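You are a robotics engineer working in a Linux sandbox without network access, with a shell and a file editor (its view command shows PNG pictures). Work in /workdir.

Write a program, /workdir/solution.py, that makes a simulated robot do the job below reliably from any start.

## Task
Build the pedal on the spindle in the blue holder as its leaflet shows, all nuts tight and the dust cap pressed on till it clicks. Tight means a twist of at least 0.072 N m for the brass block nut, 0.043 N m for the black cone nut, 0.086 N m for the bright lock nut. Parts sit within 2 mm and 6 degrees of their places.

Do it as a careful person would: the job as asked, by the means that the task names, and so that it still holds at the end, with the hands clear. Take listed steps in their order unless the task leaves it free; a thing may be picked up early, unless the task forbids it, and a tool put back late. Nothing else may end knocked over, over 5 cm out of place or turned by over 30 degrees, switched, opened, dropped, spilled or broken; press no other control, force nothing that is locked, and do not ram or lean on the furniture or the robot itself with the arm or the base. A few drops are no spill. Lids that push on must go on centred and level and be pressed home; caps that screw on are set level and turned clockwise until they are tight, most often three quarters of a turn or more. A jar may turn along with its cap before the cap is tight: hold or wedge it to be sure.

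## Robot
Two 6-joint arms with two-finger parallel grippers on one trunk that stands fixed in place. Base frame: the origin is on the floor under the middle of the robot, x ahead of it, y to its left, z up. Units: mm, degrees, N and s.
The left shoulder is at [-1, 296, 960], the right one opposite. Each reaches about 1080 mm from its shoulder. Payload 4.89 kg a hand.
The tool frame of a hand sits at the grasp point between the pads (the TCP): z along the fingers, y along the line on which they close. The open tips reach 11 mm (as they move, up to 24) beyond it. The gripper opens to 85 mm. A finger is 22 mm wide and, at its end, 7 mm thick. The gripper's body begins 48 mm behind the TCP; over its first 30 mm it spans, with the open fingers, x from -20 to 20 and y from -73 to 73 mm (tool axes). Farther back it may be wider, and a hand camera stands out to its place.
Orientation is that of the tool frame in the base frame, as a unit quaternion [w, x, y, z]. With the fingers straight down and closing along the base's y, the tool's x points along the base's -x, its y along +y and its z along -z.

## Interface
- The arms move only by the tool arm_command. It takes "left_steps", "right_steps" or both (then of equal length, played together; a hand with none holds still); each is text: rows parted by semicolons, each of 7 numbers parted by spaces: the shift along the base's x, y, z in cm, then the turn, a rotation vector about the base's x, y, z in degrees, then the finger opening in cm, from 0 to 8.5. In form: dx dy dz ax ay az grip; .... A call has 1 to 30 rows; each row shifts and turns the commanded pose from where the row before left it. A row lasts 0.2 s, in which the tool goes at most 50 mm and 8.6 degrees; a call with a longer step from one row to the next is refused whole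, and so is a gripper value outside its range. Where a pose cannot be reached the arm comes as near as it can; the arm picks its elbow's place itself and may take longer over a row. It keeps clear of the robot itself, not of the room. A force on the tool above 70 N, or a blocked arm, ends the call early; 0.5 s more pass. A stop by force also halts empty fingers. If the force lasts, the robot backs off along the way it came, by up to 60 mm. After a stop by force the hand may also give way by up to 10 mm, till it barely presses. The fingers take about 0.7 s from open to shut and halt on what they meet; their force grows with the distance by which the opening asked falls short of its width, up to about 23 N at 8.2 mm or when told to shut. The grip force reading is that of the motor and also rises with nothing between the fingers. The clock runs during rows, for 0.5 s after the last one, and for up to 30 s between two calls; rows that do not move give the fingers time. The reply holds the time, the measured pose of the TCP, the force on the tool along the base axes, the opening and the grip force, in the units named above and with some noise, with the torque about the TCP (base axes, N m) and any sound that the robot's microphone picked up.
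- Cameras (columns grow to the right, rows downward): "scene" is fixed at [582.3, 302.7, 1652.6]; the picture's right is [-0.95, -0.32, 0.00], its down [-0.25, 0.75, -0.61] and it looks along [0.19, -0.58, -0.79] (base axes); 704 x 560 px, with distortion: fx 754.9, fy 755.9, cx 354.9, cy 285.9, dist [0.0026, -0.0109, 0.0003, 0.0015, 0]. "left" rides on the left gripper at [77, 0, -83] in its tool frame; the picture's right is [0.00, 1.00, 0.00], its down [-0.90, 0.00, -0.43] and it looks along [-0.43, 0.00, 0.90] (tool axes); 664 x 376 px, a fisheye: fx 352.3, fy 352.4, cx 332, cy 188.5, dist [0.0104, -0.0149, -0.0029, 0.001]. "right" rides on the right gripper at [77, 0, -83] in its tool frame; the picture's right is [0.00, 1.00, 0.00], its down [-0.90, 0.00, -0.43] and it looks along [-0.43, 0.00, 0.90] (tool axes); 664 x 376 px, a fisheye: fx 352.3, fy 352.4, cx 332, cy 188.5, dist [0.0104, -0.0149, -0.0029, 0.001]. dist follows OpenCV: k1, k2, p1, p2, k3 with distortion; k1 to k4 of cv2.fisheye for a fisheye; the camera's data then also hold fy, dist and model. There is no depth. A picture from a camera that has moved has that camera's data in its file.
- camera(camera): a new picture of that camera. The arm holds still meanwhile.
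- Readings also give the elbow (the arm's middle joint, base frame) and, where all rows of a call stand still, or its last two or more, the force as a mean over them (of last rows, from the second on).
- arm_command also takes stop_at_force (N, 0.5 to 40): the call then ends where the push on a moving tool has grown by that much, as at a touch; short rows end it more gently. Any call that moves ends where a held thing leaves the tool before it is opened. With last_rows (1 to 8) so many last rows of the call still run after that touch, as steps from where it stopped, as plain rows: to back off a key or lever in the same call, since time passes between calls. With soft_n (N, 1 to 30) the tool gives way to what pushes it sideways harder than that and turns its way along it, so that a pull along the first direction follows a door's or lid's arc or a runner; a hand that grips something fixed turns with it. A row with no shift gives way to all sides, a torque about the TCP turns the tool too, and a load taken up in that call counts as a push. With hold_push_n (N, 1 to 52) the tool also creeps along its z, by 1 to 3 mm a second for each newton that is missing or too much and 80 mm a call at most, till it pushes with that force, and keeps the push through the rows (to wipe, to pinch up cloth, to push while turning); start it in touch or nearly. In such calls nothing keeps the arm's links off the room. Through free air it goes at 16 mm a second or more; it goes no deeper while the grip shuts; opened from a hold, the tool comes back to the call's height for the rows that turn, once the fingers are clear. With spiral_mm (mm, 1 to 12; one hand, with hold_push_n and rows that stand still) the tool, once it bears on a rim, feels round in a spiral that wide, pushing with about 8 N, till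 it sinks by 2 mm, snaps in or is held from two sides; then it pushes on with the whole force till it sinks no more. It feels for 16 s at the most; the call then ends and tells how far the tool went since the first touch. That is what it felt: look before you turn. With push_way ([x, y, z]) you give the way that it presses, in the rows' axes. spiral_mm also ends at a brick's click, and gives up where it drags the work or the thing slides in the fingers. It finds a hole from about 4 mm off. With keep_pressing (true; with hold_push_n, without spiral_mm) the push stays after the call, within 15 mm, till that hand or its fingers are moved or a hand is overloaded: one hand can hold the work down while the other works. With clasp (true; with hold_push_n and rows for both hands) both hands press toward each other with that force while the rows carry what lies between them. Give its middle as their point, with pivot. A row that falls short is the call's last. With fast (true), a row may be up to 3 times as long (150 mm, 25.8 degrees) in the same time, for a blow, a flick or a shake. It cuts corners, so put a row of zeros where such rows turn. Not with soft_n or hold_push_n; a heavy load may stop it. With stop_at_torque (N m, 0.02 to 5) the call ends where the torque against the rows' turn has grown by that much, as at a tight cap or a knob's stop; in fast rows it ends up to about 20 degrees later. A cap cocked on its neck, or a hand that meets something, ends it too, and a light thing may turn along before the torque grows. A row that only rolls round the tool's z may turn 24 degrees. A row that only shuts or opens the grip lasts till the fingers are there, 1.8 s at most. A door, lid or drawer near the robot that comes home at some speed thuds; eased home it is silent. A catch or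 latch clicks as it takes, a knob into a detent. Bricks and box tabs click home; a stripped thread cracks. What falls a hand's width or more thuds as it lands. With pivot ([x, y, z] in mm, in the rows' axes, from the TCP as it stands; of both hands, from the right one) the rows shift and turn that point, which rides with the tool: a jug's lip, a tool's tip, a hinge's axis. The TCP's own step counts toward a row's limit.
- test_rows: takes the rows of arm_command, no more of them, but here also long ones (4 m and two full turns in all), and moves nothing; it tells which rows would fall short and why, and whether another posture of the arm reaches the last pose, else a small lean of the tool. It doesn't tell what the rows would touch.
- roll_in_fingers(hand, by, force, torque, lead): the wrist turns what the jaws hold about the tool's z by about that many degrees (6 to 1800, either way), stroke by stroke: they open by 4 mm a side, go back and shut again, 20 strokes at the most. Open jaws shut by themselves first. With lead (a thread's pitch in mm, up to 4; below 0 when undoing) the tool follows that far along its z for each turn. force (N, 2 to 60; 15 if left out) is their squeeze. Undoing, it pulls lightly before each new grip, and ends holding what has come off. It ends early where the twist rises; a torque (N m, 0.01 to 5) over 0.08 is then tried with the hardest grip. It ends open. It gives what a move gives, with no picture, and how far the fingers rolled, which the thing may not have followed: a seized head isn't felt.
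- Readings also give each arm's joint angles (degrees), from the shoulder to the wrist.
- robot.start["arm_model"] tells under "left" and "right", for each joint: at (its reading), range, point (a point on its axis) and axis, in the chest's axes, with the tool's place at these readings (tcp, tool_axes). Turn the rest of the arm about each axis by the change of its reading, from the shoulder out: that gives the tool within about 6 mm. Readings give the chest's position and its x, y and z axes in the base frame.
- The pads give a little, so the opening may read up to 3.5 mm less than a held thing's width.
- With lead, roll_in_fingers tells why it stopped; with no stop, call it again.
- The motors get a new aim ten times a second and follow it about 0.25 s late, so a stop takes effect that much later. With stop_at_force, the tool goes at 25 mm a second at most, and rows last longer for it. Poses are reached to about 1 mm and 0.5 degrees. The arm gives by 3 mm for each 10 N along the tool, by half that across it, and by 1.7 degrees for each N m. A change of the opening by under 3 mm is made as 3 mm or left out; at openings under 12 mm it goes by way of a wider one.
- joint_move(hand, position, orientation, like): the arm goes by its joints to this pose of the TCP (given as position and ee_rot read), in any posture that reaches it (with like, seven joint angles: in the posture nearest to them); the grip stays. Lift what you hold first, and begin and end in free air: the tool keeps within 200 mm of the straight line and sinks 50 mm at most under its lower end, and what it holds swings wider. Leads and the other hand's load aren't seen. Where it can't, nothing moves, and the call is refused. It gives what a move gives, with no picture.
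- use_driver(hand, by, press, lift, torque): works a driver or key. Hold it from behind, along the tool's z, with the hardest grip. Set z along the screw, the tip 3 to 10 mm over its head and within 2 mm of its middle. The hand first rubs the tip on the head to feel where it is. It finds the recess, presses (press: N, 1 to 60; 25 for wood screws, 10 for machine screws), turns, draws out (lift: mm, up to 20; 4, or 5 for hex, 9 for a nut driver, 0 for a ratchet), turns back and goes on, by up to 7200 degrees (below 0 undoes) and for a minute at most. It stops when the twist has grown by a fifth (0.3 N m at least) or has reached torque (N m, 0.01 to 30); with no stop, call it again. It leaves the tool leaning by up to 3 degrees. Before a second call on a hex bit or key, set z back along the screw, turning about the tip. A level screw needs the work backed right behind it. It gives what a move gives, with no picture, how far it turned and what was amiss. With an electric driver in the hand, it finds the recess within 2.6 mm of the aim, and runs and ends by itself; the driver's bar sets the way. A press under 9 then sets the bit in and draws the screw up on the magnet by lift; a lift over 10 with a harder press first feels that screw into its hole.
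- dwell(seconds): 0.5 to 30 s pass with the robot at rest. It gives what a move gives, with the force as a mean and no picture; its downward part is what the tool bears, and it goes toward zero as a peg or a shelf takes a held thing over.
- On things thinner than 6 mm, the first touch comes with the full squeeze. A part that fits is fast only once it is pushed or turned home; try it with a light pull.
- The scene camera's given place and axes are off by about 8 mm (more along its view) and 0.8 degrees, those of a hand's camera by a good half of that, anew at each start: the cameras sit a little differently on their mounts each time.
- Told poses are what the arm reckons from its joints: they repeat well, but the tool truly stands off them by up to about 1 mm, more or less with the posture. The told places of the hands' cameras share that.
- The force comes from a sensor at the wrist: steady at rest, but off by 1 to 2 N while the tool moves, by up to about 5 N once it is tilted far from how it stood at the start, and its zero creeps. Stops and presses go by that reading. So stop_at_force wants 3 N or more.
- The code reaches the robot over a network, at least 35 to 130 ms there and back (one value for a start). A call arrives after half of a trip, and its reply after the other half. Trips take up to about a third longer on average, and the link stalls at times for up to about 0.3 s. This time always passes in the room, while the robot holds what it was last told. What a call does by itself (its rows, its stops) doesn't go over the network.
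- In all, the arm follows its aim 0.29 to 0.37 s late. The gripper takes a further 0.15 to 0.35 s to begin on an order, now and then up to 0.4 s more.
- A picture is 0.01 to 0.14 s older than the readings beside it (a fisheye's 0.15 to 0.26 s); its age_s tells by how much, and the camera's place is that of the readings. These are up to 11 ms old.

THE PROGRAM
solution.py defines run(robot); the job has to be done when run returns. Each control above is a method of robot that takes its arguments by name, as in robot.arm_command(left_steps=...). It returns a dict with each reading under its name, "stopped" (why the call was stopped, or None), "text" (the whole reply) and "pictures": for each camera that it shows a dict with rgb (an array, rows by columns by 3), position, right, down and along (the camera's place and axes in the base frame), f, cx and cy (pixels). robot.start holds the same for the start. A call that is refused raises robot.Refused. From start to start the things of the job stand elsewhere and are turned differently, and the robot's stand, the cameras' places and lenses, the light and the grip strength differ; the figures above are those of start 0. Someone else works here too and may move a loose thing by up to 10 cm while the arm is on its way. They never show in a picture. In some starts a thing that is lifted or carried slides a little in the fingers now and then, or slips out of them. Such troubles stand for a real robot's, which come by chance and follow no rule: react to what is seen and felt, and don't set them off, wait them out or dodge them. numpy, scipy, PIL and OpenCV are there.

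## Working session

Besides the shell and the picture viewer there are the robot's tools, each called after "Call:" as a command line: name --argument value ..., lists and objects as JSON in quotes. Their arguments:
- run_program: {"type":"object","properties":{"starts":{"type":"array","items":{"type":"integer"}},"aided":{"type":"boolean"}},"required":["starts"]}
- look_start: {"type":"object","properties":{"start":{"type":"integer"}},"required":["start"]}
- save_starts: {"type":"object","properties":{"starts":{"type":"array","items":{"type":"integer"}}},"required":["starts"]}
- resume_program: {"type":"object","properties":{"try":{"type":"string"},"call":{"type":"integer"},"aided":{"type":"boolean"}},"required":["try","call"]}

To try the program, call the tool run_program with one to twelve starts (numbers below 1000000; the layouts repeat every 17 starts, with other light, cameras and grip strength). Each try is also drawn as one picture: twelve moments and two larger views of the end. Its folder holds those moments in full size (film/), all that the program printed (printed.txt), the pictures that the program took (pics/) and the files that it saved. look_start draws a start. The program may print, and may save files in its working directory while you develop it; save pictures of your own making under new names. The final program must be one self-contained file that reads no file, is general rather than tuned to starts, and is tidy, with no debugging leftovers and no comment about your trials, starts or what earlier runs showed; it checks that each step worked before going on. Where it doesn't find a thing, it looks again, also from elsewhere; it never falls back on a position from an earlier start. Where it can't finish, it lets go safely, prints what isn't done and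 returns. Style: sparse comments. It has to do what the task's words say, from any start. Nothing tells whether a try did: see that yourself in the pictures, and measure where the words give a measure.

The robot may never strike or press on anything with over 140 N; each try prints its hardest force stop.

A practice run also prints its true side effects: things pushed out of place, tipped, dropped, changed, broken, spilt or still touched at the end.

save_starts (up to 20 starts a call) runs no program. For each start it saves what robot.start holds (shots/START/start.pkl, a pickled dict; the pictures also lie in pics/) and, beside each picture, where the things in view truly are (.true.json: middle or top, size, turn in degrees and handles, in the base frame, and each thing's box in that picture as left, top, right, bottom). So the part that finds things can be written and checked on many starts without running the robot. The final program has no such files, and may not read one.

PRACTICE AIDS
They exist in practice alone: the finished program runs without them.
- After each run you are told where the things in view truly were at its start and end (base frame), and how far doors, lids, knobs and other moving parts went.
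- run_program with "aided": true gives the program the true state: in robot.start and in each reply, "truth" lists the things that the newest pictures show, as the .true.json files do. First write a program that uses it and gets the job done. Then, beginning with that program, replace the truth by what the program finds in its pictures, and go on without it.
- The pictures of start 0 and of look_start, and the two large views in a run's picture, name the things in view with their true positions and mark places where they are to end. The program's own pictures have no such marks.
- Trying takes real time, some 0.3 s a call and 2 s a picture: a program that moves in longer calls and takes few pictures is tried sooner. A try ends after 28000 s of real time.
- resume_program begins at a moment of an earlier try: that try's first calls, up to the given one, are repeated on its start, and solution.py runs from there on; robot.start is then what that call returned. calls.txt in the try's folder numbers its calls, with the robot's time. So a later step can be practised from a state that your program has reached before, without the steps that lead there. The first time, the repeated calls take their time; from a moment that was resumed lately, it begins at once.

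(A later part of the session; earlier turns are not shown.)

Call:
resume_program --try "049_start55" --call 107 --aided true

```text
start 55: the program ran to its end; ended at 1814 s after 1022 calls; force stops 3, the hardest at 130 N; side effects: none; picture: runs/061_start55/film.png
truly, at the start (base frame, mm): dust seal middle [691.0, -578.0, 759.0], turned -81.0 degrees; ball cage middle [681.0, -514.0, 759.0], turned -81.0 degrees; ball cage middle [794.0, -429.0, 759.0], turned -81.0 degrees; pedal cup middle [753.0, -568.0, 762.0], turned -81.0 degrees; pedal cup middle [743.0, -503.0, 758.0], turned -81.0 degrees; pedal cage frame middle [747.0, -191.0, 753.0], turned -3.0 degrees; chrome barrel middle [741.0, -207.0, 792.0], turned -92.0 degrees; tread block middle [593.0, -115.0, 781.0], turned -94.0 degrees; tread block middle [872.0, -63.0, 790.0], turned 103.0 degrees; outer end plate middle [814.0, -112.0, 759.0], turned -92.0 degrees; spindle washer middle [815.0, -558.0, 758.0], turned -81.0 degrees; brass block nut middle [690.0, -78.0, 761.0], turned -92.0 degrees; brass block nut middle [688.0, -138.0, 761.0], turned -92.0 degrees; black cone nut middle [804.0, -494.0, 761.0], turned -81.0 degrees; bright lock nut middle [877.0, -537.0, 760.0], turned -81.0 degrees; black dust cap middle [844.0, -332.0, 752.0], turned -53.0 degrees
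truly, at the end (base frame, mm): dust seal middle [775.0, -315.0, 772.0], turned -80.0 degrees; ball cage middle [681.0, -514.0, 759.0], turned -81.0 degrees; ball cage middle [794.0, -429.0, 759.0], turned -81.0 degrees; pedal cup middle [753.0, -568.0, 762.0], turned -81.0 degrees; pedal cup middle [743.0, -503.0, 758.0], turned -81.0 degrees; pedal cage frame middle [747.0, -191.0, 753.0], turned -3.0 degrees; chrome barrel middle [741.0, -207.0, 792.0], turned -92.0 degrees; tread block middle [593.0, -115.0, 781.0], turned -94.0 degrees; tread block middle [872.0, -63.0, 790.0], turned 103.0 degrees; outer end plate middle [814.0, -112.0, 759.0], turned -92.0 degrees; spindle washer middle [815.0, -558.0, 758.0], turned -81.0 degrees; brass block nut middle [688.0, -138.0, 761.0], turned -92.0 degrees; black cone nut middle [804.0, -494.0, 761.0], turned -81.0 degrees; bright lock nut middle [877.0, -537.0, 760.0], turned -81.0 degrees; black dust cap middle [844.0, -332.0, 752.0], turned -53.0 degrees; block board middle [788.0, -146.0, 754.0], turned -92.0 degrees
se 22.0
  see [-0.29  0.1  -0.39] 0.72 [-0.25  0.12 -0.37] 1.0 0.72 [([775.0, -315.0, 772.0], 0)]
  probe dust seal 0.1 [0.2 1.2 3.3] 17.6
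== cycle 38
  down [0.02 0.01] 31.4 False 22.0
  probe dust seal 0.2 [-0.9  1.4  4.2] 17.6
== cycle 39
  down [ 0.33 -0.72] 32.6 False 22.0
  see [-0.09 -0.13 -0.44] 0.74 [-0.12 -0.1  -0.43] 0.0 0.73 [([775.0, -315.0, 772.0], 0)]
  probe dust seal -0.0 [-0.5  1.3  3.5] 18.0
== cycle 40
  down [ 1.07 -1.07] 33.7 True 22.0
  probe dust seal 0.2 [-0.6  0.7  2.9] 17.6
== cycle 41
  down [0.43 1.78] 33.2 True 22.0
  see [-0.51 -0.1  -3.27] 0.53 [0.09 1.87 2.35] 14.0 0.69 [([775.0, -313.0, 774.0], 14)]
  probe dust seal 2.7 [0.3 1.2 3.7] 18.0
  probe dust seal 0.3 [-0.1  1.1  2.8] 18.0
== cycle 42
  down [-0.88  0.41] 32.6 True 21.6
  probe dust seal -0.0 [-0.7  1.6  3.5] 17.2
== cycle 43
  down [-0.35 -0.24] 32.4 False 21.6
  see [-0.19  0.2  -0.06] 0.72 [-0.17  0.2  -0.03] 1.0 0.73 [([775.0, -315.0, 772.0], 0)]
  probe dust seal 0.2 [0.3 0.5 3.4] 17.6
............................................................................................................................................................................................................................................................................................................................................................................................................................................................................................................................................................................................................................................................................................................................................................................................................................................................................................................................................................................................................................................................................................................................................................................................................................................................................................................................................................................................................................................................................................................................................................
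```

```bash
cd /workdir; grep -v "^\.\.\." runs/061_*/printed.txt | sed -E 's/probe dust seal/P/; s/== cycle/\n#/; s/  +/ /g' | tr -d '\n' | sed 's/#/\n/g' | cut -c1-260
```

```text
 0 down [0.24 0.58] 30.7 False 22.0 P 0.1 [-1. 0.8 2.7] 17.6
 1 down [-0.91 0.63] 33.2 True 21.6 see [ 0.01 0.06 -0.31] 0.71 [ 0.01 0.06 -0.3 ] 0.0 0.72 [([775.0, -315.0, 772.0], 0)] P 0.1 [-0.3 1.3 2.6] 17.6
 2 down [-0.38 0.41] 31.7 False 22.0 P 0.1 [-0.1 1.6 2.7] 17.6
 3 down [0.21 0.02] 31.4 False 22.0 see [-0.42 0.31 -0.02] 0.7 [-0.42 0.33 -0.02] 0.0 0.7 [([775.0, -314.0, 772.0], 0)] P -0.1 [-0.6 0.7 2.6] 17.6
 4 down [-0.52 -0.11] 32.1 True 22.0 P 0.3 [-0.5 0.4 2.9] 17.6
 5 down [0.42 0.03] 30.3 False 22.0 see [ 0.05 -0.08 -0.19] 0.7 [ 0.06 -0.08 -0.17] 0.0 0.71 [([775.0, -315.0, 772.0], 0)] P 0.3 [-0.4 1.1 2.7] 17.6
 6 down [-0.55 -0.18] 32.2 False 22.0 P 0.1 [-0.5 0.8 2.4] 17.6
 7 down [-0.19 0.91] 33.5 True 22.0 see [ 0.65 0.74 -0.15] 0.57 [-0.15 0.57 1.77] 11.0 0.73 [([775.0, -314.0, 774.0], 11)] P 0.1 [-0.1 0.3 2.2] 17.6
 8 down [-1.9 -1.32] 33.1 True 22.0 P 0.1 [-0.2 1.6 2.3] 17.6
 9 down [-0.3 0.15] 32.5 True 21.6 see [-0.17 -0.16 -0.39] 0.71 [-0.16 -0.16 -0.36] 0.0 0.71 [([775.0, -315.0, 772.0], 0)] P 0.1 [0.2 0.5 1.7] 17.6
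 10 down [ 1.48 -0.78] 33.0 True 21.6 P 0.4 [0. 1.5 2.3] 17.6
 11 down [1.43 0.45] 33.1 True 21.6 see [ 0.19 -0.28 -3.43] 0.45 [1.21 1.06 2.21] 14.0 0.7 [([776.0, -313.0, 774.0], 14)] P 0.7 [-0.4 0.7 2.4] 17.6
 12 down [-0.36 -1.15] 33.3 True 21.6 P 0.1 [0.3 1. 3. ] 17.2
 13 down [ 0.08 -0.86] 32.6 True 20.8 see [ 0.02 0.18 -0.08] 0.72 [ 0.02 0.2 -0.07] 1.0 0.73 [([775.0, -315.0, 772.0], 0)] P 17.6 [-1.4 1.5 1.5] 18.4 P -0.2 [0. 0.6 1.9] 17.6
 14 down [-0.05 -0.66] 33.4 True 22.0 P 0.2 [0.3 1.2 2.1] 17.6
 15 down [0.07 0.02] 32.0 False 21.6 see [-0.5 0.01 -0.22] 0.73 [-0.49 0.03 -0.19] 0.0 0.73 [([775.0, -315.0, 772.0], 0)] P -0.0 [-0.4 1.1 3.2] 17.6
 16 down [0.42 0.62] 32.8 True 21.6 P 0.2 [-1.2 1.8 2.9] 17.2
 17 down [-0.57 0.51] 32.5 True 21.6 see [ 0.1 -0.03 -0.28] 0.7 [ 0.11 -0.03 -0.28] 0.0 0.7 [([775.0, -315.0, 772.0], 0)] P 0.1 [0.2 0.9 2.9] 17.2
 18 down [ 0.62 -0.75] 32.8 True 21.6 P 0.2 [-0.8 1.7 3. ] 17.2
 19 down [-0.01 -0.87] 33.1 True 21.2 see [-0.41 -0.16 -0.01] 0.7 [-0.41 -0.17 -0.02] 0.0 0.7 [([775.0, -315.0, 772.0], 0)] P -0.0 [-0.7 1.2 3.7] 18.0
 20 down [0.04 0.19] 31.9 True 21.6 P 4.6 [-0.6 4.2 4.4] 17.6 !! 585 ['stopped in row 1 (right hand): the force on the tool passed its limit at 130 N (the readings are from after the stop); the commanded pose is now the measured one'] P 2.0 [-13.6 0.7 5.4] 19.
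 21 down [-0.78 0.14] 33.1 True 22.0 see [ 0.13 -0.04 -0.34] 0.7 [ 0.14 -0.06 -0.35] 0.0 0.7 [([775.0, -315.0, 772.0], 0)] P 0.3 [-1. 2.8 5.2] 17.6
 22 down [0.16 0.53] 31.4 False 22.0 P 0.1 [-0.4 1.3 2.7] 17.6
 23 down [0.18 0.86] 33.3 True 21.6 see [ 0.44 -0.19 -0.26] 0.68 [ 0.45 -0.19 -0.25] 0.0 0.68 [([775.0, -315.0, 772.0], 0)] P 0.2 [-0.1 1.3 3.5] 17.6
 24 down [-0.57 0.53] 32.6 True 21.6 P 0.1 [-0.5 1.7 3.5] 17.2
 25 down [ 0.63 -0.24] 33.0 True 21.2 see [-0.08 -0.03 -0.14] 0.68 [-0.07 -0.03 -0.14] 0.0 0.68 [([775.0, -315.0, 772.0], 0)] P 0.5 [-1.2 1.9 4.1] 16.8
 26 down [-0.08 -0.31] 32.6 True 21.2 P 0.2 [-1. 1.4 3.1] 17.2
 27 down [ 0.14 -1.14] 32.4 False 20.8 see [ 0.43 -1.17 0.22] 0.53 [-0.04 -1.06 2. ] 11.0 0.73 [([775.0, -316.0, 774.0], 12)] !! 754 ['stopped in row 13 (right hand): the force on the tool passed its limit at 111 N (the readings are from after the stop); the c
 28 down [0.62 0.48] 32.5 True 21.6 P 0.1 [-0.7 -0.1 2.7] 17.2
 29 down [-0. 0.31] 30.3 False 21.2 see [-0.04 -0.23 -0.43] 0.75 [-0. -0.19 -0.45] 0.0 0.73 [([775.0, -315.0, 772.0], 0)] P 0.2 [-0.5 2. 2.5] 17.2
 30 down [0.61 0.18] 30.5 False 21.2 P 0.2 [-0.8 2. 3. ] 17.2
 31 down [-0.18 0.74] 32.6 False 20.8 see [ 0.05 -0.41 -0.33] 0.71 [ 0.06 -0.42 -0.33] 0.0 0.71 [([775.0, -315.0, 772.0], 0)] P 0.1 [-0.5 1.1 3.5] 17.2
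 32 down [-0.1 0.02] 32.0 True 20.8 P 0.2 [0.7 2. 3.4] 17.2
 33 down [ 0.23 -0.46] 29.8 False 20.8 see [ 0.03 0.04 -0.42] 0.75 [ 0. 0. -0.39] 0.0 0.74 [([775.0, -315.0, 772.0], 0)] P 0.3 [-1. 1.2 2.9] 17.6
 34 down [-0.09 0.47] 32.5 False 20.8 P 2.8 [0. 2.1 3.1] 17.2 P -0.2 [-0.8 2.7 1.8] 20.8 !! 913 ['stopped in row 1 (right hand): the held thing left the tool; the commanded pose is now the measured one']
 35 down [ 0.27 -0.61] 32.3 False 20.8 see [ 0.07 -0.27 -0.17] 0.72 [ 0.08 -0.27 -0.15] 0.0 0.72 [([775.0, -315.0, 772.0], 0)] !! 940 ['stopped in row 13 (right hand): the force on the tool passed its limit at 73 N (the readings are from after the stop); the c
 36 down [ 1.23 -0.08] 32.9 True 21.2 P 0.2 [-0.4 1.3 2.3] 17.2
 37 down [ 0.1 -0.13] 30.4 False 22.0 see [-0.29 0.1 -0.39] 0.72 [-0.25 0.12 -0.37] 1.0 0.72 [([775.0, -315.0, 772.0], 0)] P 0.1 [0.2 1.2 3.3] 17.6
 38 down [0.02 0.01] 31.4 False 22.0 P 0.2 [-0.9 1.4 4.2] 17.6
 39 down [ 0.33 -0.72] 32.6 False 22.0 see [-0.09 -0.13 -0.44] 0.74 [-0.12 -0.1 -0.43] 0.0 0.73 [([775.0, -315.0, 772.0], 0)] P -0.0 [-0.5 1.3 3.5] 18.0
 40 down [ 1.07 -1.07] 33.7 True 22.0 P 0.2 [-0.6 0.7 2.9] 17.6
 41 down [0.43 1.78] 33.2 True 22.0 see [-0.51 -0.1 -3.27] 0.53 [0.09 1.87 2.35] 14.0 0.69 [([775.0, -313.0, 774.0], 14)] P 2.7 [0.3 1.2 3.7] 18.0 P 0.3 [-0.1 1.1 2.8] 18.0
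 42 down [-0.88 0.41] 32.6 True 21.6 P -0.0 [-0.7 1.6 3.5] 17.2
 43 down [-0.35 -0.24] 32.4 False 21.6 see [-0.19 0.2 -0.06] 0.72 [-0.17 0.2 -0.03] 1.0 0.73 [([775.0, -315.0, 772.0], 0)] P 0.2 [0.3 0.5 3.4] 17.6
```

```bash
cd /workdir; ls dev; wc -l dev/p*_*.py
```

```text
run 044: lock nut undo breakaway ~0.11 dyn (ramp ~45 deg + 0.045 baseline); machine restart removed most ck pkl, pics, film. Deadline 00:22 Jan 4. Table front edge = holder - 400
run 045 (aided x7; 47,50,49,48): nut angle truth vs roll_in_fingers; new inward spots OK; 47 took 1724 calls (check)
run 047 tidy (52,54-57,59,63-68): 8/12; 64,65 OOM-killed in survey (4 GB shared) ; 55,63 frame leaned after 1st block. 59 cone truth -31 (check), 56 one 70 N stop
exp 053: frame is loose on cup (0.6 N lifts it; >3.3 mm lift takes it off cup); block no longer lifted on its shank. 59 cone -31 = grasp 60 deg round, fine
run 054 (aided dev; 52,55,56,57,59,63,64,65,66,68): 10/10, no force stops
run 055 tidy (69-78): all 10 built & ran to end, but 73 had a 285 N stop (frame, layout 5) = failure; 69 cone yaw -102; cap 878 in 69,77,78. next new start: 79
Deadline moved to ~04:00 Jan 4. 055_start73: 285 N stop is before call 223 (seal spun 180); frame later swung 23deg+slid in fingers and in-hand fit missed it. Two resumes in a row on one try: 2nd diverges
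base.py
cache
dbg.py
dv.py
ed.py
ex1.py
ex2.py
ex3.py
ex4.py
ex5.py
ex6.py
lg.sh
mk.py
mont.py
old
p0_head.py
p1_arm.py
p2_cam.py
p3_shapes.py
p4_kit.py
p5_scene.py
p6_loose.py
p7_world.py
p90_look.py
p91_hand.py
p92_job.py
sm.sh
t3.py
t_a.py
t_b.py
t_blk.py
t_blk2.py
t_blk3.py
t_blk4.py
t_blk5.py
t_cal.py
t_cal2.py
t_chg.py
t_col.py
t_edge.py
t_fing.py
t_geo.py
t_geo2.py
t_hull.py
t_kin.py
t_leaf.py
t_loose.py
t_map.py
t_mc.py
t_mem.py
t_plan.py
t_scene.py
t_sv.sh
t_tip.py
t_tip2.py
t_wall.py
t_why.py
x1.py
x10.py
x2.py
x3.py
x4.py
x5.py
x6.py
x7.py
x8.py
x9.py
   118 dev/p0_head.py
   129 dev/p1_arm.py
   161 dev/p2_cam.py
   284 dev/p3_shapes.py
    57 dev/p4_kit.py
   104 dev/p5_scene.py
   174 dev/p6_loose.py
   106 dev/p7_world.py
   275 dev/p90_look.py
   376 dev/p91_hand.py
   477 dev/p92_job.py
  2261 total
```

```bash
cd /workdir/dev; cat p92_job.py
```

```text
# ---------------------------------------------------------------- building

class Step:
    """A part's place: its height over the holder's underside, or on a bolt (0 for both) over the frame's."""

    def __init__(self, name, height, bolt=None, probe=None, twist=None):
        self.name, self.height, self.bolt, self.twist = name, height, bolt, twist
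        self.probe = probe  # finger opening and height at which the fingertips meet the seated ring


PITCH, THREAD, PLATE_HEIGHT = 1.0, 6.0, 86.9
STEPS = [Step('dust seal', 29.4, probe=(17.5, 33.4)), Step('ball cage', 33.2, probe=(12.2, 36.8)),
         Step('lower cup', 33.3, probe=(15.5, 39.4)), Step('frame', 33.6), Step('barrel', 39.6),
         Step('tread block', 5, bolt=1), Step('tread block', 5, bolt=-1), Step('end plate', PLATE_HEIGHT, bolt=0),
         Step('brass nut', 89.6, bolt=1, twist=0.072), Step('brass nut', 89.6, bolt=-1, twist=0.072),
         Step('upper cup', 114.8, probe=(15.5, 125.8)), Step('ball cage', 121.4, probe=(12.2, 125.8)),
         Step('cone nut', 126.2, twist=0.043), Step('washer', 135.2, probe=(12.2, 137.3)),
         Step('lock nut', 137.1, twist=0.086), Step('dust cap', 126)]
SEARCH = [0.8 * ring * (rz(360 * k / count) @ X) for ring, count in ((1, 6), (2, 10), (3, 14)) for k in range(count)]


class Builder(Handler):
    def part(self, name, fitted=False):
        return next(p for p in self.world.parts if p.name == name and p.fitted == fitted)

    def pedal(self, skip=()):
        return [(p.shape, p.T) for p in self.world.parts if p.fitted and p not in skip] + [(SPINDLE, self.world.holder)]

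    def target(self, step):
        """Where a step's part comes to rest on its rod, and the rod's tip: its shape, pose and height."""
        if step.bolt is None:
            base, tip = self.world.holder, SPINDLE_TIP
        elif step.twist:
            base, tip = self.part('end plate', True).T @ pose(-PLATE_HEIGHT * Z), BOLT_TIPS[step.bolt]
        else:
            base, tip = self.part('frame', True).T, BOLT_TIPS[step.bolt]
        seat = base @ pose([BOLT * (step.bolt or 0), 0, step.height + THREAD * bool(step.twist)])
        return seat, tip, base, base[2, 3] + tip.bounds[1, 2]

    def way_down(self, part, hold, width, seat, top):
        """How to bring a held part down a rod from height top: (cost, the part's pose at its seat, drop left), or None."""
        world, options = self.world, []
        P = world.points([part])
        P = P[norm(P - seat[:3, 3]) < 330]
        above = world.table + SPINDLE_TOP + 10 - seat[2, 3]
        for spin in range(0, 360, 15) if part.shape in ROUND + NUTS else (0, 180):
            T = seat @ pose(R=rz(spin)) @ inv(hold)
            room = world.room(np.array([T, shifted(T, Z * (above + 10)), self.sighting(T, above), shifted(T, -40 * T[:3, 2])])).min()
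            if room >= 0:
                options.append((abs(wrap(hand_yaw(T) - 90)) / 90 + max(0, 20 - room) / 10, spin, T))
        most = 0 if part.shape in NUTS + (CAP,) else min(13, max(top - seat[2, 3] - 3, 0))
        best = None
        for cost, spin, T in sorted(options, key=lambda option: option[0]):
            if best and cost > best[0]:
                break
            drop = np.inf
            for rise in np.r_[np.arange(above, 13, -6), 13, 11, 9:-1:-1]:
                if min(world.clearance(shifted(T, Z * rise), w, P) for w in (width, width + 7)) < 1:
                    break
                drop = rise
            if drop <= most and (best is None or cost + drop / 4 < best[0]):
                if world.clearance(stretch(shifted(T, Z * drop), -T[:3, 2], 40), width + 7, P, floor=1) >= 1:
                    best = cost + drop / 4, pose(R=rz(spin)), drop
        return best

    @staticmethod
    def sighting(T, rise, aside=28):
        """The hand above T and to one side, so that its camera sees the rod beside the held part."""
        return shifted(T, rise * Z + aside * unit(np.cross(T[:3, 1], Z)))

    def sight(self, step, spin):
        """Looks at the held part and the rod's tip in one picture; returns the part's seat as seen from there."""
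        world, shape, looks = self.world, self.held.shape, 0
        for aside in (28, 42, -30, 56, -44, 20):
            seat, tip, base, _ = self.target(step)
            T = self.sighting(seat @ spin @ inv(self.hold), world.table + SPINDLE_TOP + 10 - seat[2, 3], aside)
            around = place(inv(T @ self.hold) @ base, rings(3.5, [0]) + tip.solids[0].bounds.mean(0))
            hidden = shape.hides(around, place(inv(self.hold), self.mount[:3, 3])).any() and shape is not PLATE
            if (hidden and (looks or aside != 20)) or not self.route(T):
                continue
            self.travel(T)
            view, looks = self.look(), looks + 1
            held = [(shape, self.measure_hold(view))]
            if shape is BRASS_NUT:
                plate = self.part('end plate', True)
                T, score = fit(PLATE, plate.T, [view], upright_freedom(1, 0, 2.5), 1.1, others=held + self.pedal([plate]))
                print('  plate', (T - plate.T)[:2, 3], bearing(T[:, 0]).round(1), round(score, 2))  #dbg
                plate.T = T if score > 0.5 else plate.T
                seat, tip, base, _ = self.target(step)
            ways = upright_freedom(0.9 if looks == 1 else 1.3, 0, 1.0 * (shape is PLATE))
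            T, score = fit(tip, base, [view], ways, 0.5, rounds=1, others=held + self.pedal())
            off = norm((T @ inv(base) @ seat - seat)[:3, 3])
            print('  rod', aside, (T @ inv(base) @ seat - seat)[:2, 3], round(score, 2))  #dbg
            show('hand', view, held + [(tip, T)], place(held[0][1], shape.middle * .6) - aside * .36 * np.cross(view.tool[:3, 1], Z), 110 if shape in TALL or shape is PLATE else 75)  #dbg
            if score > 0.42 + 0.06 * off and off < 3.5:
                return T @ inv(base) @ seat @ spin
            if looks == 3:
                break
        if not looks:
            raise Failed('there is no clear way to the spindle')
        return seat @ spin

    def lower(self, seat, top, drop, taps):
        """Brings the held part down its rod, tapping round where it catches; returns how far above its seat it ends."""
        arm, world, shape = self.arm, self.world, self.held.shape
        end, slack = seat[2, 3] + drop, arm.force
        catches = [top, end + 3] + [world.table + SHOULDER] * (shape in (CAGE, LOWER_CUP, UPPER_CUP)) + [top - 19.5] * (shape is BLOCK)
        at = lambda z, d=0, yaw=0: shifted(seat, Z * (z - seat[2, 3]) + d) @ pose(R=rz(yaw)) @ inv(self.hold)
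        height = lambda: (arm.T @ self.hold)[2, 3]
        on_shank = lambda: shape is BLOCK and height() < top - 24

        def descend(to, d=0, yaw=0, force=3.5):
            heights = [height()]
            while heights[-1] > to:
                slow = any(-3.5 < heights[-1] - z < 6 for z in catches)
                heights.append(max(heights[-1] - (1.2 if slow else 4), to))
            stopped = arm.follow(np.array([arm.T] + [at(z, d, yaw) for z in heights[1:] or heights]), stop_at_force=force)
            self.check_grip()
            return not stopped

        arm.line(at(world.table + SPINDLE_TOP + 10))
        if top - end < 6:
            # A nut goes on only a little way, so the rod's tip is first felt with its rim.
            aside = 2.5 * arm.T[:3, 1]
            if not (descend(top + 5, aside) and descend(top - 2, aside)) and height() > top - 1.5:
                print('  rim', round(height() - top, 1))  #dbg
                self.hold = inv(arm.T) @ shifted(arm.T @ self.hold, Z * (top - height()))
            arm.line(at(top + 4, aside))
            arm.line(at(top + 3))
        for to in (top + 7, top + 2.5, end - 2):
            if to < height() and not descend(to):
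                break
        for _ in range(4):
            print('  lower', (height() - world.table).round(1), 'end', round(end - world.table, 1), (arm.p - at(height())[:3, 3])[:2], arm.force)  #dbg
            first = stuck = height()
            if stuck < end + 1.4 or on_shank():
                break
            on_tip = stuck > top - (10 if shape is BLOCK else 3)
            lift = 1.8 if shape is BLOCK and not on_tip else 2.8
            slides_home = shape in ROUND and shape not in TALL and abs(stuck - world.table - SHOULDER) > 3
            for number, d in enumerate([0 * X] + SEARCH[:taps if on_tip else 0 if slides_home else 16]):
                yaw = (0, 2.5, -2.5)[number % 3] * (shape is BLOCK and not on_tip)
                arm.line(at(stuck + lift, d, yaw))
                if shape in NUTS and arm.force[2] < slack[2] - 4:
                    return 0.0
                if number and not on_tip and (arm.force - slack) @ unit(d) < -3.5:
                    continue
                descend(max(stuck - 3.5, end - 2), d, yaw)
                if height() < max(stuck - 2.4, end + 1.3):
                    print('   found', number, d[:2], round(height() - stuck, 1))  #dbg
                    seat = shifted(seat, d) @ pose(R=rz(yaw))
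                    break
                stuck = np.clip(height(), stuck, first + 1)
            else:
                arm.line(at(stuck + lift))
                descend(end - 2)
                break
            if height() > end + 1.3:
                descend(end - 2)
        if on_shank() and height() > end + 1.4:
            # Lifting a block that binds would unseat the frame; it slides home once it is let go.
            descend(end + 1, force=8)
            print('   bound', (height() - world.table).round(1), arm.force, arm.moment)  #dbg
            return 0.0
        return height() - seat[2, 3]

    def put_on(self, part, step, attempt):
        """Brings a part onto its rod and lets it go there."""
        arm = self.arm
        seat, _, _, top = self.target(step)
        onward = lambda hold, width: self.way_down(part, hold, width, seat, top)
        if self.held and attempt % 3 == 2:
            self.set_down()
        if not self.held:
            self.fetch(part, onward)
        plan = onward(self.hold, self.grasp.width)
        if plan is None:
            self.set_down()
            raise Failed('the %s lay badly in the fingers' % part.name)
        seat, drop = self.sight(step, plan[1]), plan[2]
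        arm.clicked = False
        try:
            left = self.lower(seat, top, drop, 30 if attempt else 16)
        except Slipped:
            left = 0.0
        if left > drop + 1.5 and (seat[2, 3] + left > top - 12 or not step.probe):
            raise Failed('the %s did not go down its rod' % part.name)
        if part.shape is CAP and self.grips():
            arm.rows(np.zeros((6, 3)), hold_push_n=8, push_way=[0, 0, -1])
        self.let_go(pose([*(arm.T @ self.hold)[:2, 3], seat[2, 3]], seat[:3, :3]) if step.twist else seat)
        part.fitted = True
        if not step.probe:
            arm.shift(-40 * arm.T[:3, 2], step=12)

    def press_home(self, part, opening, top):
        """Feels with the fingertips astride the spindle how high a ring lies, and rubs it in if it hangs; False if it isn't there."""
        arm, there = self.arm, False
        if norm((arm.p - part.middle)[:2]) > 25 or self.grasp not in upright_grasps(part.shape):
            self.grasp = min(upright_grasps(part.shape), key=lambda grasp: grasp.cost + abs(wrap(hand_yaw(grasp.G) - 90)))
            arm.fingers(self.grasp.width + 7)
            self.travel(shifted(pose(part.T[:3, 3]) @ self.grasp.G, 20 * Z))
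        else:
            arm.shift(Z * (part.shape.size[2] + 7), step=6)
        seated = pose(self.world.holder[:3, 3]) @ level_grasp(opening, top, 0, hand_yaw(arm.T), self.grasp.pitch).G
        arm.line(shifted(seated, Z * max(arm.p[2] - seated[2, 3], 7)), step=6)
        arm.fingers(opening)
        arm.line(shifted(seated, Z * min(arm.p[2] - seated[2, 3], 12)), step=3, stop_at_force=3)
        for radius in (0.9, 1.3, 1.6, 1.3, None):
            arm.line(shifted(seated, -4 * Z), step=1.2, stop_at_force=3)
            high = arm.p[2] - seated[2, 3]
            there |= high > -1.6 or arm.width > opening + 1.5
            print('  probe', part.name, round(high, 1), arm.force, arm.width)  #dbg
            if high < 1.7 or radius is None:
                break
            ring = [shifted(seated, Z * (high - 0.8) + radius * (rz(a) @ X)) for a in range(0, 720, 45)]
            arm.follow(np.array([arm.T] + ring + [shifted(seated, Z * (high + 2.5))]))
        arm.shift(6 * Z, step=6)
        arm.fingers(self.grasp.width + 7)
        arm.shift(-40 * arm.T[:3, 2], step=12)
        if high >= 1.7:
            print('The %s lies %.1f mm high' % (part.name, high))
        return there

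    def seen_in_place(self, part):
        """Looks at the pedal from two sides, and from two more if in doubt, for whether a part is in its place."""
        ways = upright_freedom(0.8, 1.2, 2 * (part.shape not in ROUND))
        for first in (30, -120):
            views = self.views_of(part.middle + 20 * Z * (part.shape in TALL), 2, first)
            T, score = fit(part.shape, part.T, views, ways, fineness(part.shape), others=self.pedal([part]))
            print('  seat', part.name, T[:3, 3] - part.T[:3, 3], wrap(bearing(T[:, 0]) - bearing(part.T[:, 0])).round(1), round(score, 2))  #dbg
            for view in views: show('seat', view, [(part.shape, T)])  #dbg
            if score > 0.3 and norm((T - part.T)[:3, 3]) < 3:
                if part.shape is FRAME:
                    part.T = pose([*self.world.holder[:2, 3], part.T[2, 3]], T[:3, :3])
                return True
        return False

    def reach_nut(self, nut, look):
        """Brings the upright hand astride a nut's flats, with the wrist wound back for a long turn."""
        arm, world = self.arm, self.world
        flats, P = RING_HOLDS[nut.shape][0], world.points([nut])
        P = P[norm(P - nut.middle) < 120]
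        level = max(nut.shape.size[2] - 5, 1.5) + pad_tip(flats)
        hand = lambda yaw, rise=0: pose(nut.T[:3, 3] + Z * (level + rise), hand_rot(yaw))
        clear = lambda poses: world.clearance(np.array(poses), flats + 7, P, floor=1.2) >= 1.2
        first = arm.kin.solve(hand(0))[0][0] + 168
        yaws = first - (first - bearing(nut.T[:, 0])) % 60 - np.array([0, 60, 120])
        yaw = next((yaw for yaw in yaws if clear([hand(yaw)])), yaws[0])
        rise = next((r for r in (0, 9, 18, 27) if (r > 10 or not look) and clear([hand(a, r) for a in range(0, 180, 15)])), 36)
        if norm((arm.p - nut.middle)[:2]) > 4 or arm.T[2, 2] > -0.999:
            arm.fingers(flats + 7)
            self.travel(hand(yaw, rise))
        else:
            if rise:
                arm.shift(Z * (hand(0, rise)[2, 3] - arm.p[2]), step=12)
            arm.spin(yaw - arm.joints[0] + arm.joints[-1])
        if look:
            view = self.look()
            ways = freedom([0.8 * view.tool[:3, 1], 0.8 * view.tool[:3, 0] if nut.shape is BRASS_NUT else Z], [4 * Z])
            T, score = max((fit(nut.shape, nut.T @ pose(R=rz(a)), [view], ways, 1.0, others=self.pedal([nut])) for a in (0, 20, -20)),
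                           key=lambda found: found[1])
            print('   nut', (T - nut.T)[:3, 3], wrap(bearing(T[:, 0]) - bearing(nut.T[:, 0]), 60).round(1), round(score, 2))  #dbg
            show('nut', view, [(nut.shape, T)])  #dbg
            if score > 0.35 and norm((T - nut.T)[:3, 3]) < 4:
                nut.T = T
                yaw += wrap(bearing(T[:, 0]) - yaw, 60)
                yaw -= 60 * (yaw > first + 2)
        if rise:
            arm.line(hand(yaw, 7), step=5, stop_at_force=5)
        arm.line(hand(yaw), step=1.8, stop_at_force=4)
        if arm.p[2] > hand(yaw)[2, 3] + 2.5:
            raise Failed('the fingers met something beside the ' + nut.name)

    def tighten(self, nut, step):
        """Runs a nut down in long turns until it stops, and twists it there until it is tight; False if it isn't there."""
        arm, flats = self.arm, RING_HOLDS[nut.shape][0]
        floor = self.target(step)[0][2, 3] - THREAD
        # The lock nut comes up softly, so it takes several grips to get it home.
        goal, patience = 2.6 * step.twist, 6 if nut.shape is LOCK_NUT else 2
        stopped, slips, twists = False, 0, []
        for stroke in range(32):
            self.reach_nut(nut, stopped or stroke % 3 == 0 or stroke == 1)
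            zero = self.resting_twist() if stopped else 0
            arm.fingers(flats - 9)
            there = flats - 1.5 < arm.width < flats * 1.16 + 1.5
            before, high = arm.joints[-1], nut.T[2, 3] - floor
            z0 = arm.p[2]  #dbg
            twist, cammed = self.wrench(zero, goal) if there and stopped else (0, False)
            slips += cammed and twist > step.twist + 0.025
            if twist > 0.055:
                twists.append(twist)
            elif there:
                speed = 8 if high < 1.3 else 22 if stroke else 11
                stopped = arm.spin(arm.joints[-1] - 166, speed, hold_push_n=3, stop_at_torque=0.065)
            turned = arm.joints[-1] - before
            nut.T = pose(nut.T[:3, 3] - Z * np.clip(PITCH * turned / 360, 0, max(high, 0)), rz(-turned * (not cammed)) @ nut.T[:3, :3])
            print('  stroke', stroke, 'z', round(nut.T[2, 3] - self.world.table, 1), 'dz', round(arm.p[2] - z0, 1), round(turned), bool(stopped), arm.width, arm.force, arm.moment[2])  #dbg
            stopped = bool(stopped) or high < 0.3
            arm.fingers(flats + 7)
            if not there or twist > goal or slips >= patience or len(twists) > patience + 4:
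                break
        arm.shift(36 * Z, step=12)
        if there and not twists:
            raise Hopeless('the %s does not get tight' % nut.name)
        if there and (max(twists) < step.twist + 0.02 or high > 2):
            print('The %s may not be home: it held %.3f N m, %.1f mm above its place' % (nut.name, max(twists), high))
        nut.T[2, 3] = floor
        return there

    def resting_twist(self):
        readings = []
        for _ in range(3):
            self.arm.rows(np.zeros(3))
            readings.append(self.arm.moment[2])
        return np.mean(readings)

    def wrench(self, zero, goal):
        """Turns the gripped nut on in small steps; returns the twist reached, and whether its corners forced the fingers apart."""
        arm, twists, narrowest = self.arm, [0.0], self.arm.width
        for _ in range(7):
            arm.spin(-3.5)
            twists.append(arm.moment[2] - zero)
            narrowest = min(narrowest, arm.width)
            cammed = arm.width > narrowest + 1
            if cammed or np.mean(twists[-2:]) > goal or len(twists) > 4 and max(twists) < 0.04:
                break
        print('  twist', np.round(twists[1:], 3), round(zero, 3), narrowest, arm.width)  #dbg
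        return np.convolve(twists, [0.5, 0.5]).max(), cammed

    def centre_cap(self, T):
        """Centres the cap between the fingers at T, and works it round if it has clicked; False if it isn't there."""
        arm, width = self.arm, CAP.size[0]
        arm.fingers(width + 10)
        self.travel(shifted(T, 26 * Z))
        there = self.close_in(T, Z, 26, 4)
        if there:
            arm.fingers(width - 9)
            there = abs(arm.width - width) < 2
        if there and arm.clicked:
            ring = [3.5 * rz(a) @ X + 2 * Z for a in range(0, 720, 45)]
            arm.rows(np.diff([0 * X] + ring + [0 * X], axis=0))
        print('  cap', there, arm.p - T[:3, 3], arm.force, arm.width)  #dbg
        arm.fingers(width + 10)
        arm.shift(26 * Z, step=8)
        return there

    def press_cap(self, cap):
        """Presses the cap till it clicks and stays down, leaning another way each time that its rim catches."""
        arm, holder = self.arm, self.world.holder
        over = lambda height, opening: pose([*holder[:2, 3], cap.T[2, 3] + height + pad_tip(opening)], hand_rot(bearing(holder[:, 0])))

        def touch():
            arm.line(over(CAP.size[2] - 6, 0), step=1.5, stop_at_force=3)
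            arm.rows(np.zeros((6, 3)), hold_push_n=6)
            return arm.p[2]

        tops, latched = [], 0
        for lean in [0 * X] + [rz(a) @ Y for a in (180, 0, 90, 270, 225, 45, 135, 315)] * 2:
            if (tops or not arm.clicked) and not self.centre_cap(over(12, CAP.size[0])):
                return False
            arm.fingers(0)
            self.travel(over(CAP.size[2] + 13, 0))
            rest = arm.feel()
            tops.append(touch())
            for force in (12, 18, 24, 30, 36, 42, 48, 52, 52):
                was_home = arm.clicked and force > 18
                give = 0.3 * (arm.force - rest + lean * min(force, 30) / 4) * [1, 1, 0]
                arm.rows(np.outer([0.5, 0.5, 0, 0, 0, 0], give), hold_push_n=force)
                print('  press', force, arm.p - over(CAP.size[2], 0)[:3, 3], arm.force - rest)  #dbg
                if was_home:
                    break
            arm.shift(26 * Z, step=3)
            sunk = max(tops) - touch()
            arm.shift(20 * Z, step=3)
            print('  sunk', round(sunk, 1), arm.clicked)  #dbg
            latched += arm.clicked
            if arm.clicked and (sunk > 0.85 or latched > 2):
                return True
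        return arm.clicked

    def square_up(self):
        """Turns the pedal, by one of its blocks, back from the holder's pins to the middle."""
        arm, holder, plate = self.arm, self.world.holder, self.part('end plate', True)
        T = holder @ pose([-BOLT - 3, 0, 103 + pad_tip(24)], hand_rot(0))
        arm.fingers(42)
        for _ in range(4):
            self.travel(shifted(T, 32 * Z))
            found, score = fit(PLATE, plate.T, [self.look()], upright_freedom(1, 0, 2.5), 1.1, others=self.pedal([plate]))
            askew = wrap(bearing(found[:, 0]) - bearing(holder[:, 0]), 180)
            print('  square', round(askew, 1), round(score, 2))  #dbg
            if score < 0.35 or abs(askew) < 2 or not self.close_in(T, Z, 32, 4):
                break
            arm.fingers(20)
            arm.shift(holder[:3, 1] * BOLT * np.radians(askew), step=0.5, stop_at_force=4)
            print('   turned', arm.width, arm.force, arm.p - T[:3, 3])  #dbg
            arm.fingers(42)
            arm.shift(32 * Z, step=12)
        self.travel(shifted(T, 45 * Z))
        for part in self.world.parts:
            if part.fitted:
                x, _, z = place(inv(holder), part.T[:3, 3])
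                part.T = holder @ pose([BOLT * round(x / BOLT), 0, z])

    def secure(self, part, step):
        """Makes a part fast where that is asked for; tells whether it is in its place."""
        if step.probe:
            return self.press_home(part, *step.probe)
        if step.twist:
            return self.tighten(part, step)
        return self.press_cap(part) if part.shape is CAP else self.seen_in_place(part)

    def persist(self, action, times):
        """Calls action with the number of the attempt until it goes through; tells whether it did."""
        for attempt in range(times):
            try:
                action(attempt)
                return True
            except Failed as trouble:
                print('Trying again:', trouble)
                self.withdraw()
        return False

    def prepare(self):
        """Stands up the blocks and the cap if they lie, before the pedal is in the way."""
        lies = lambda part: part.T is not None and part.T[2, 2] < 0.97
        for part in self.world.parts:
            if part.shape in (BLOCK, CAP) and lies(part) and self.way_to_shift(part):
                self.persist(lambda attempt: self.fetch(part), 3)
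                if self.held and not self.persist(lambda attempt: self.set_down(), 3):
                    raise Hopeless('the %s cannot be put down' % part.name)
        self.world.parts.sort(key=lambda part: not lies(part))

    def do(self, step):
        part = self.part(step.name)

        def fit_part(attempt):
            try:
                if not part.fitted:
                    self.put_on(part, step, attempt)
            except Lost:
                # A part that is nowhere on the bench may have dropped onto its rod.
                part.T, part.fitted = self.target(step)[0], True
                if self.secure(part, step):
                    return
                part.T, part.fitted = None, False
                raise
            if not self.secure(part, step):
                part.fitted, part.doubtful = False, True
                part.T = part.T if part.shape in TALL else None
                raise Failed('the %s is not in its place' % part.name)

        if not self.persist(fit_part, 12):
            raise Hopeless('the %s could not be fitted' % step.name)
        if part.shape is UPPER_CUP:
            self.persist(lambda attempt: self.square_up(), 2)

    def retire(self):
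        """Puts down what is still held and takes the hand clear of the work."""
        if self.world.table is not None:
            self.withdraw()
            if self.held:
                self.persist(lambda attempt: self.set_down(), 3)
            self.persist(lambda attempt: self.travel(self.world.site @ pose([-200, 0, 250], hand_rot(0))), 3)


def run(robot):
    builder, left = Builder(robot), list(STEPS)
    try:
        builder.survey()
        builder.prepare()
        while left:
            builder.do(left[0])
            left.pop(0)
        print('The pedal is built.')
    except (Failed, Hopeless, robot.Refused) as trouble:
        print('Stopped: %s. Not done: %s.' % (trouble, ', '.join(step.name for step in left)))
    builder.retire()
```

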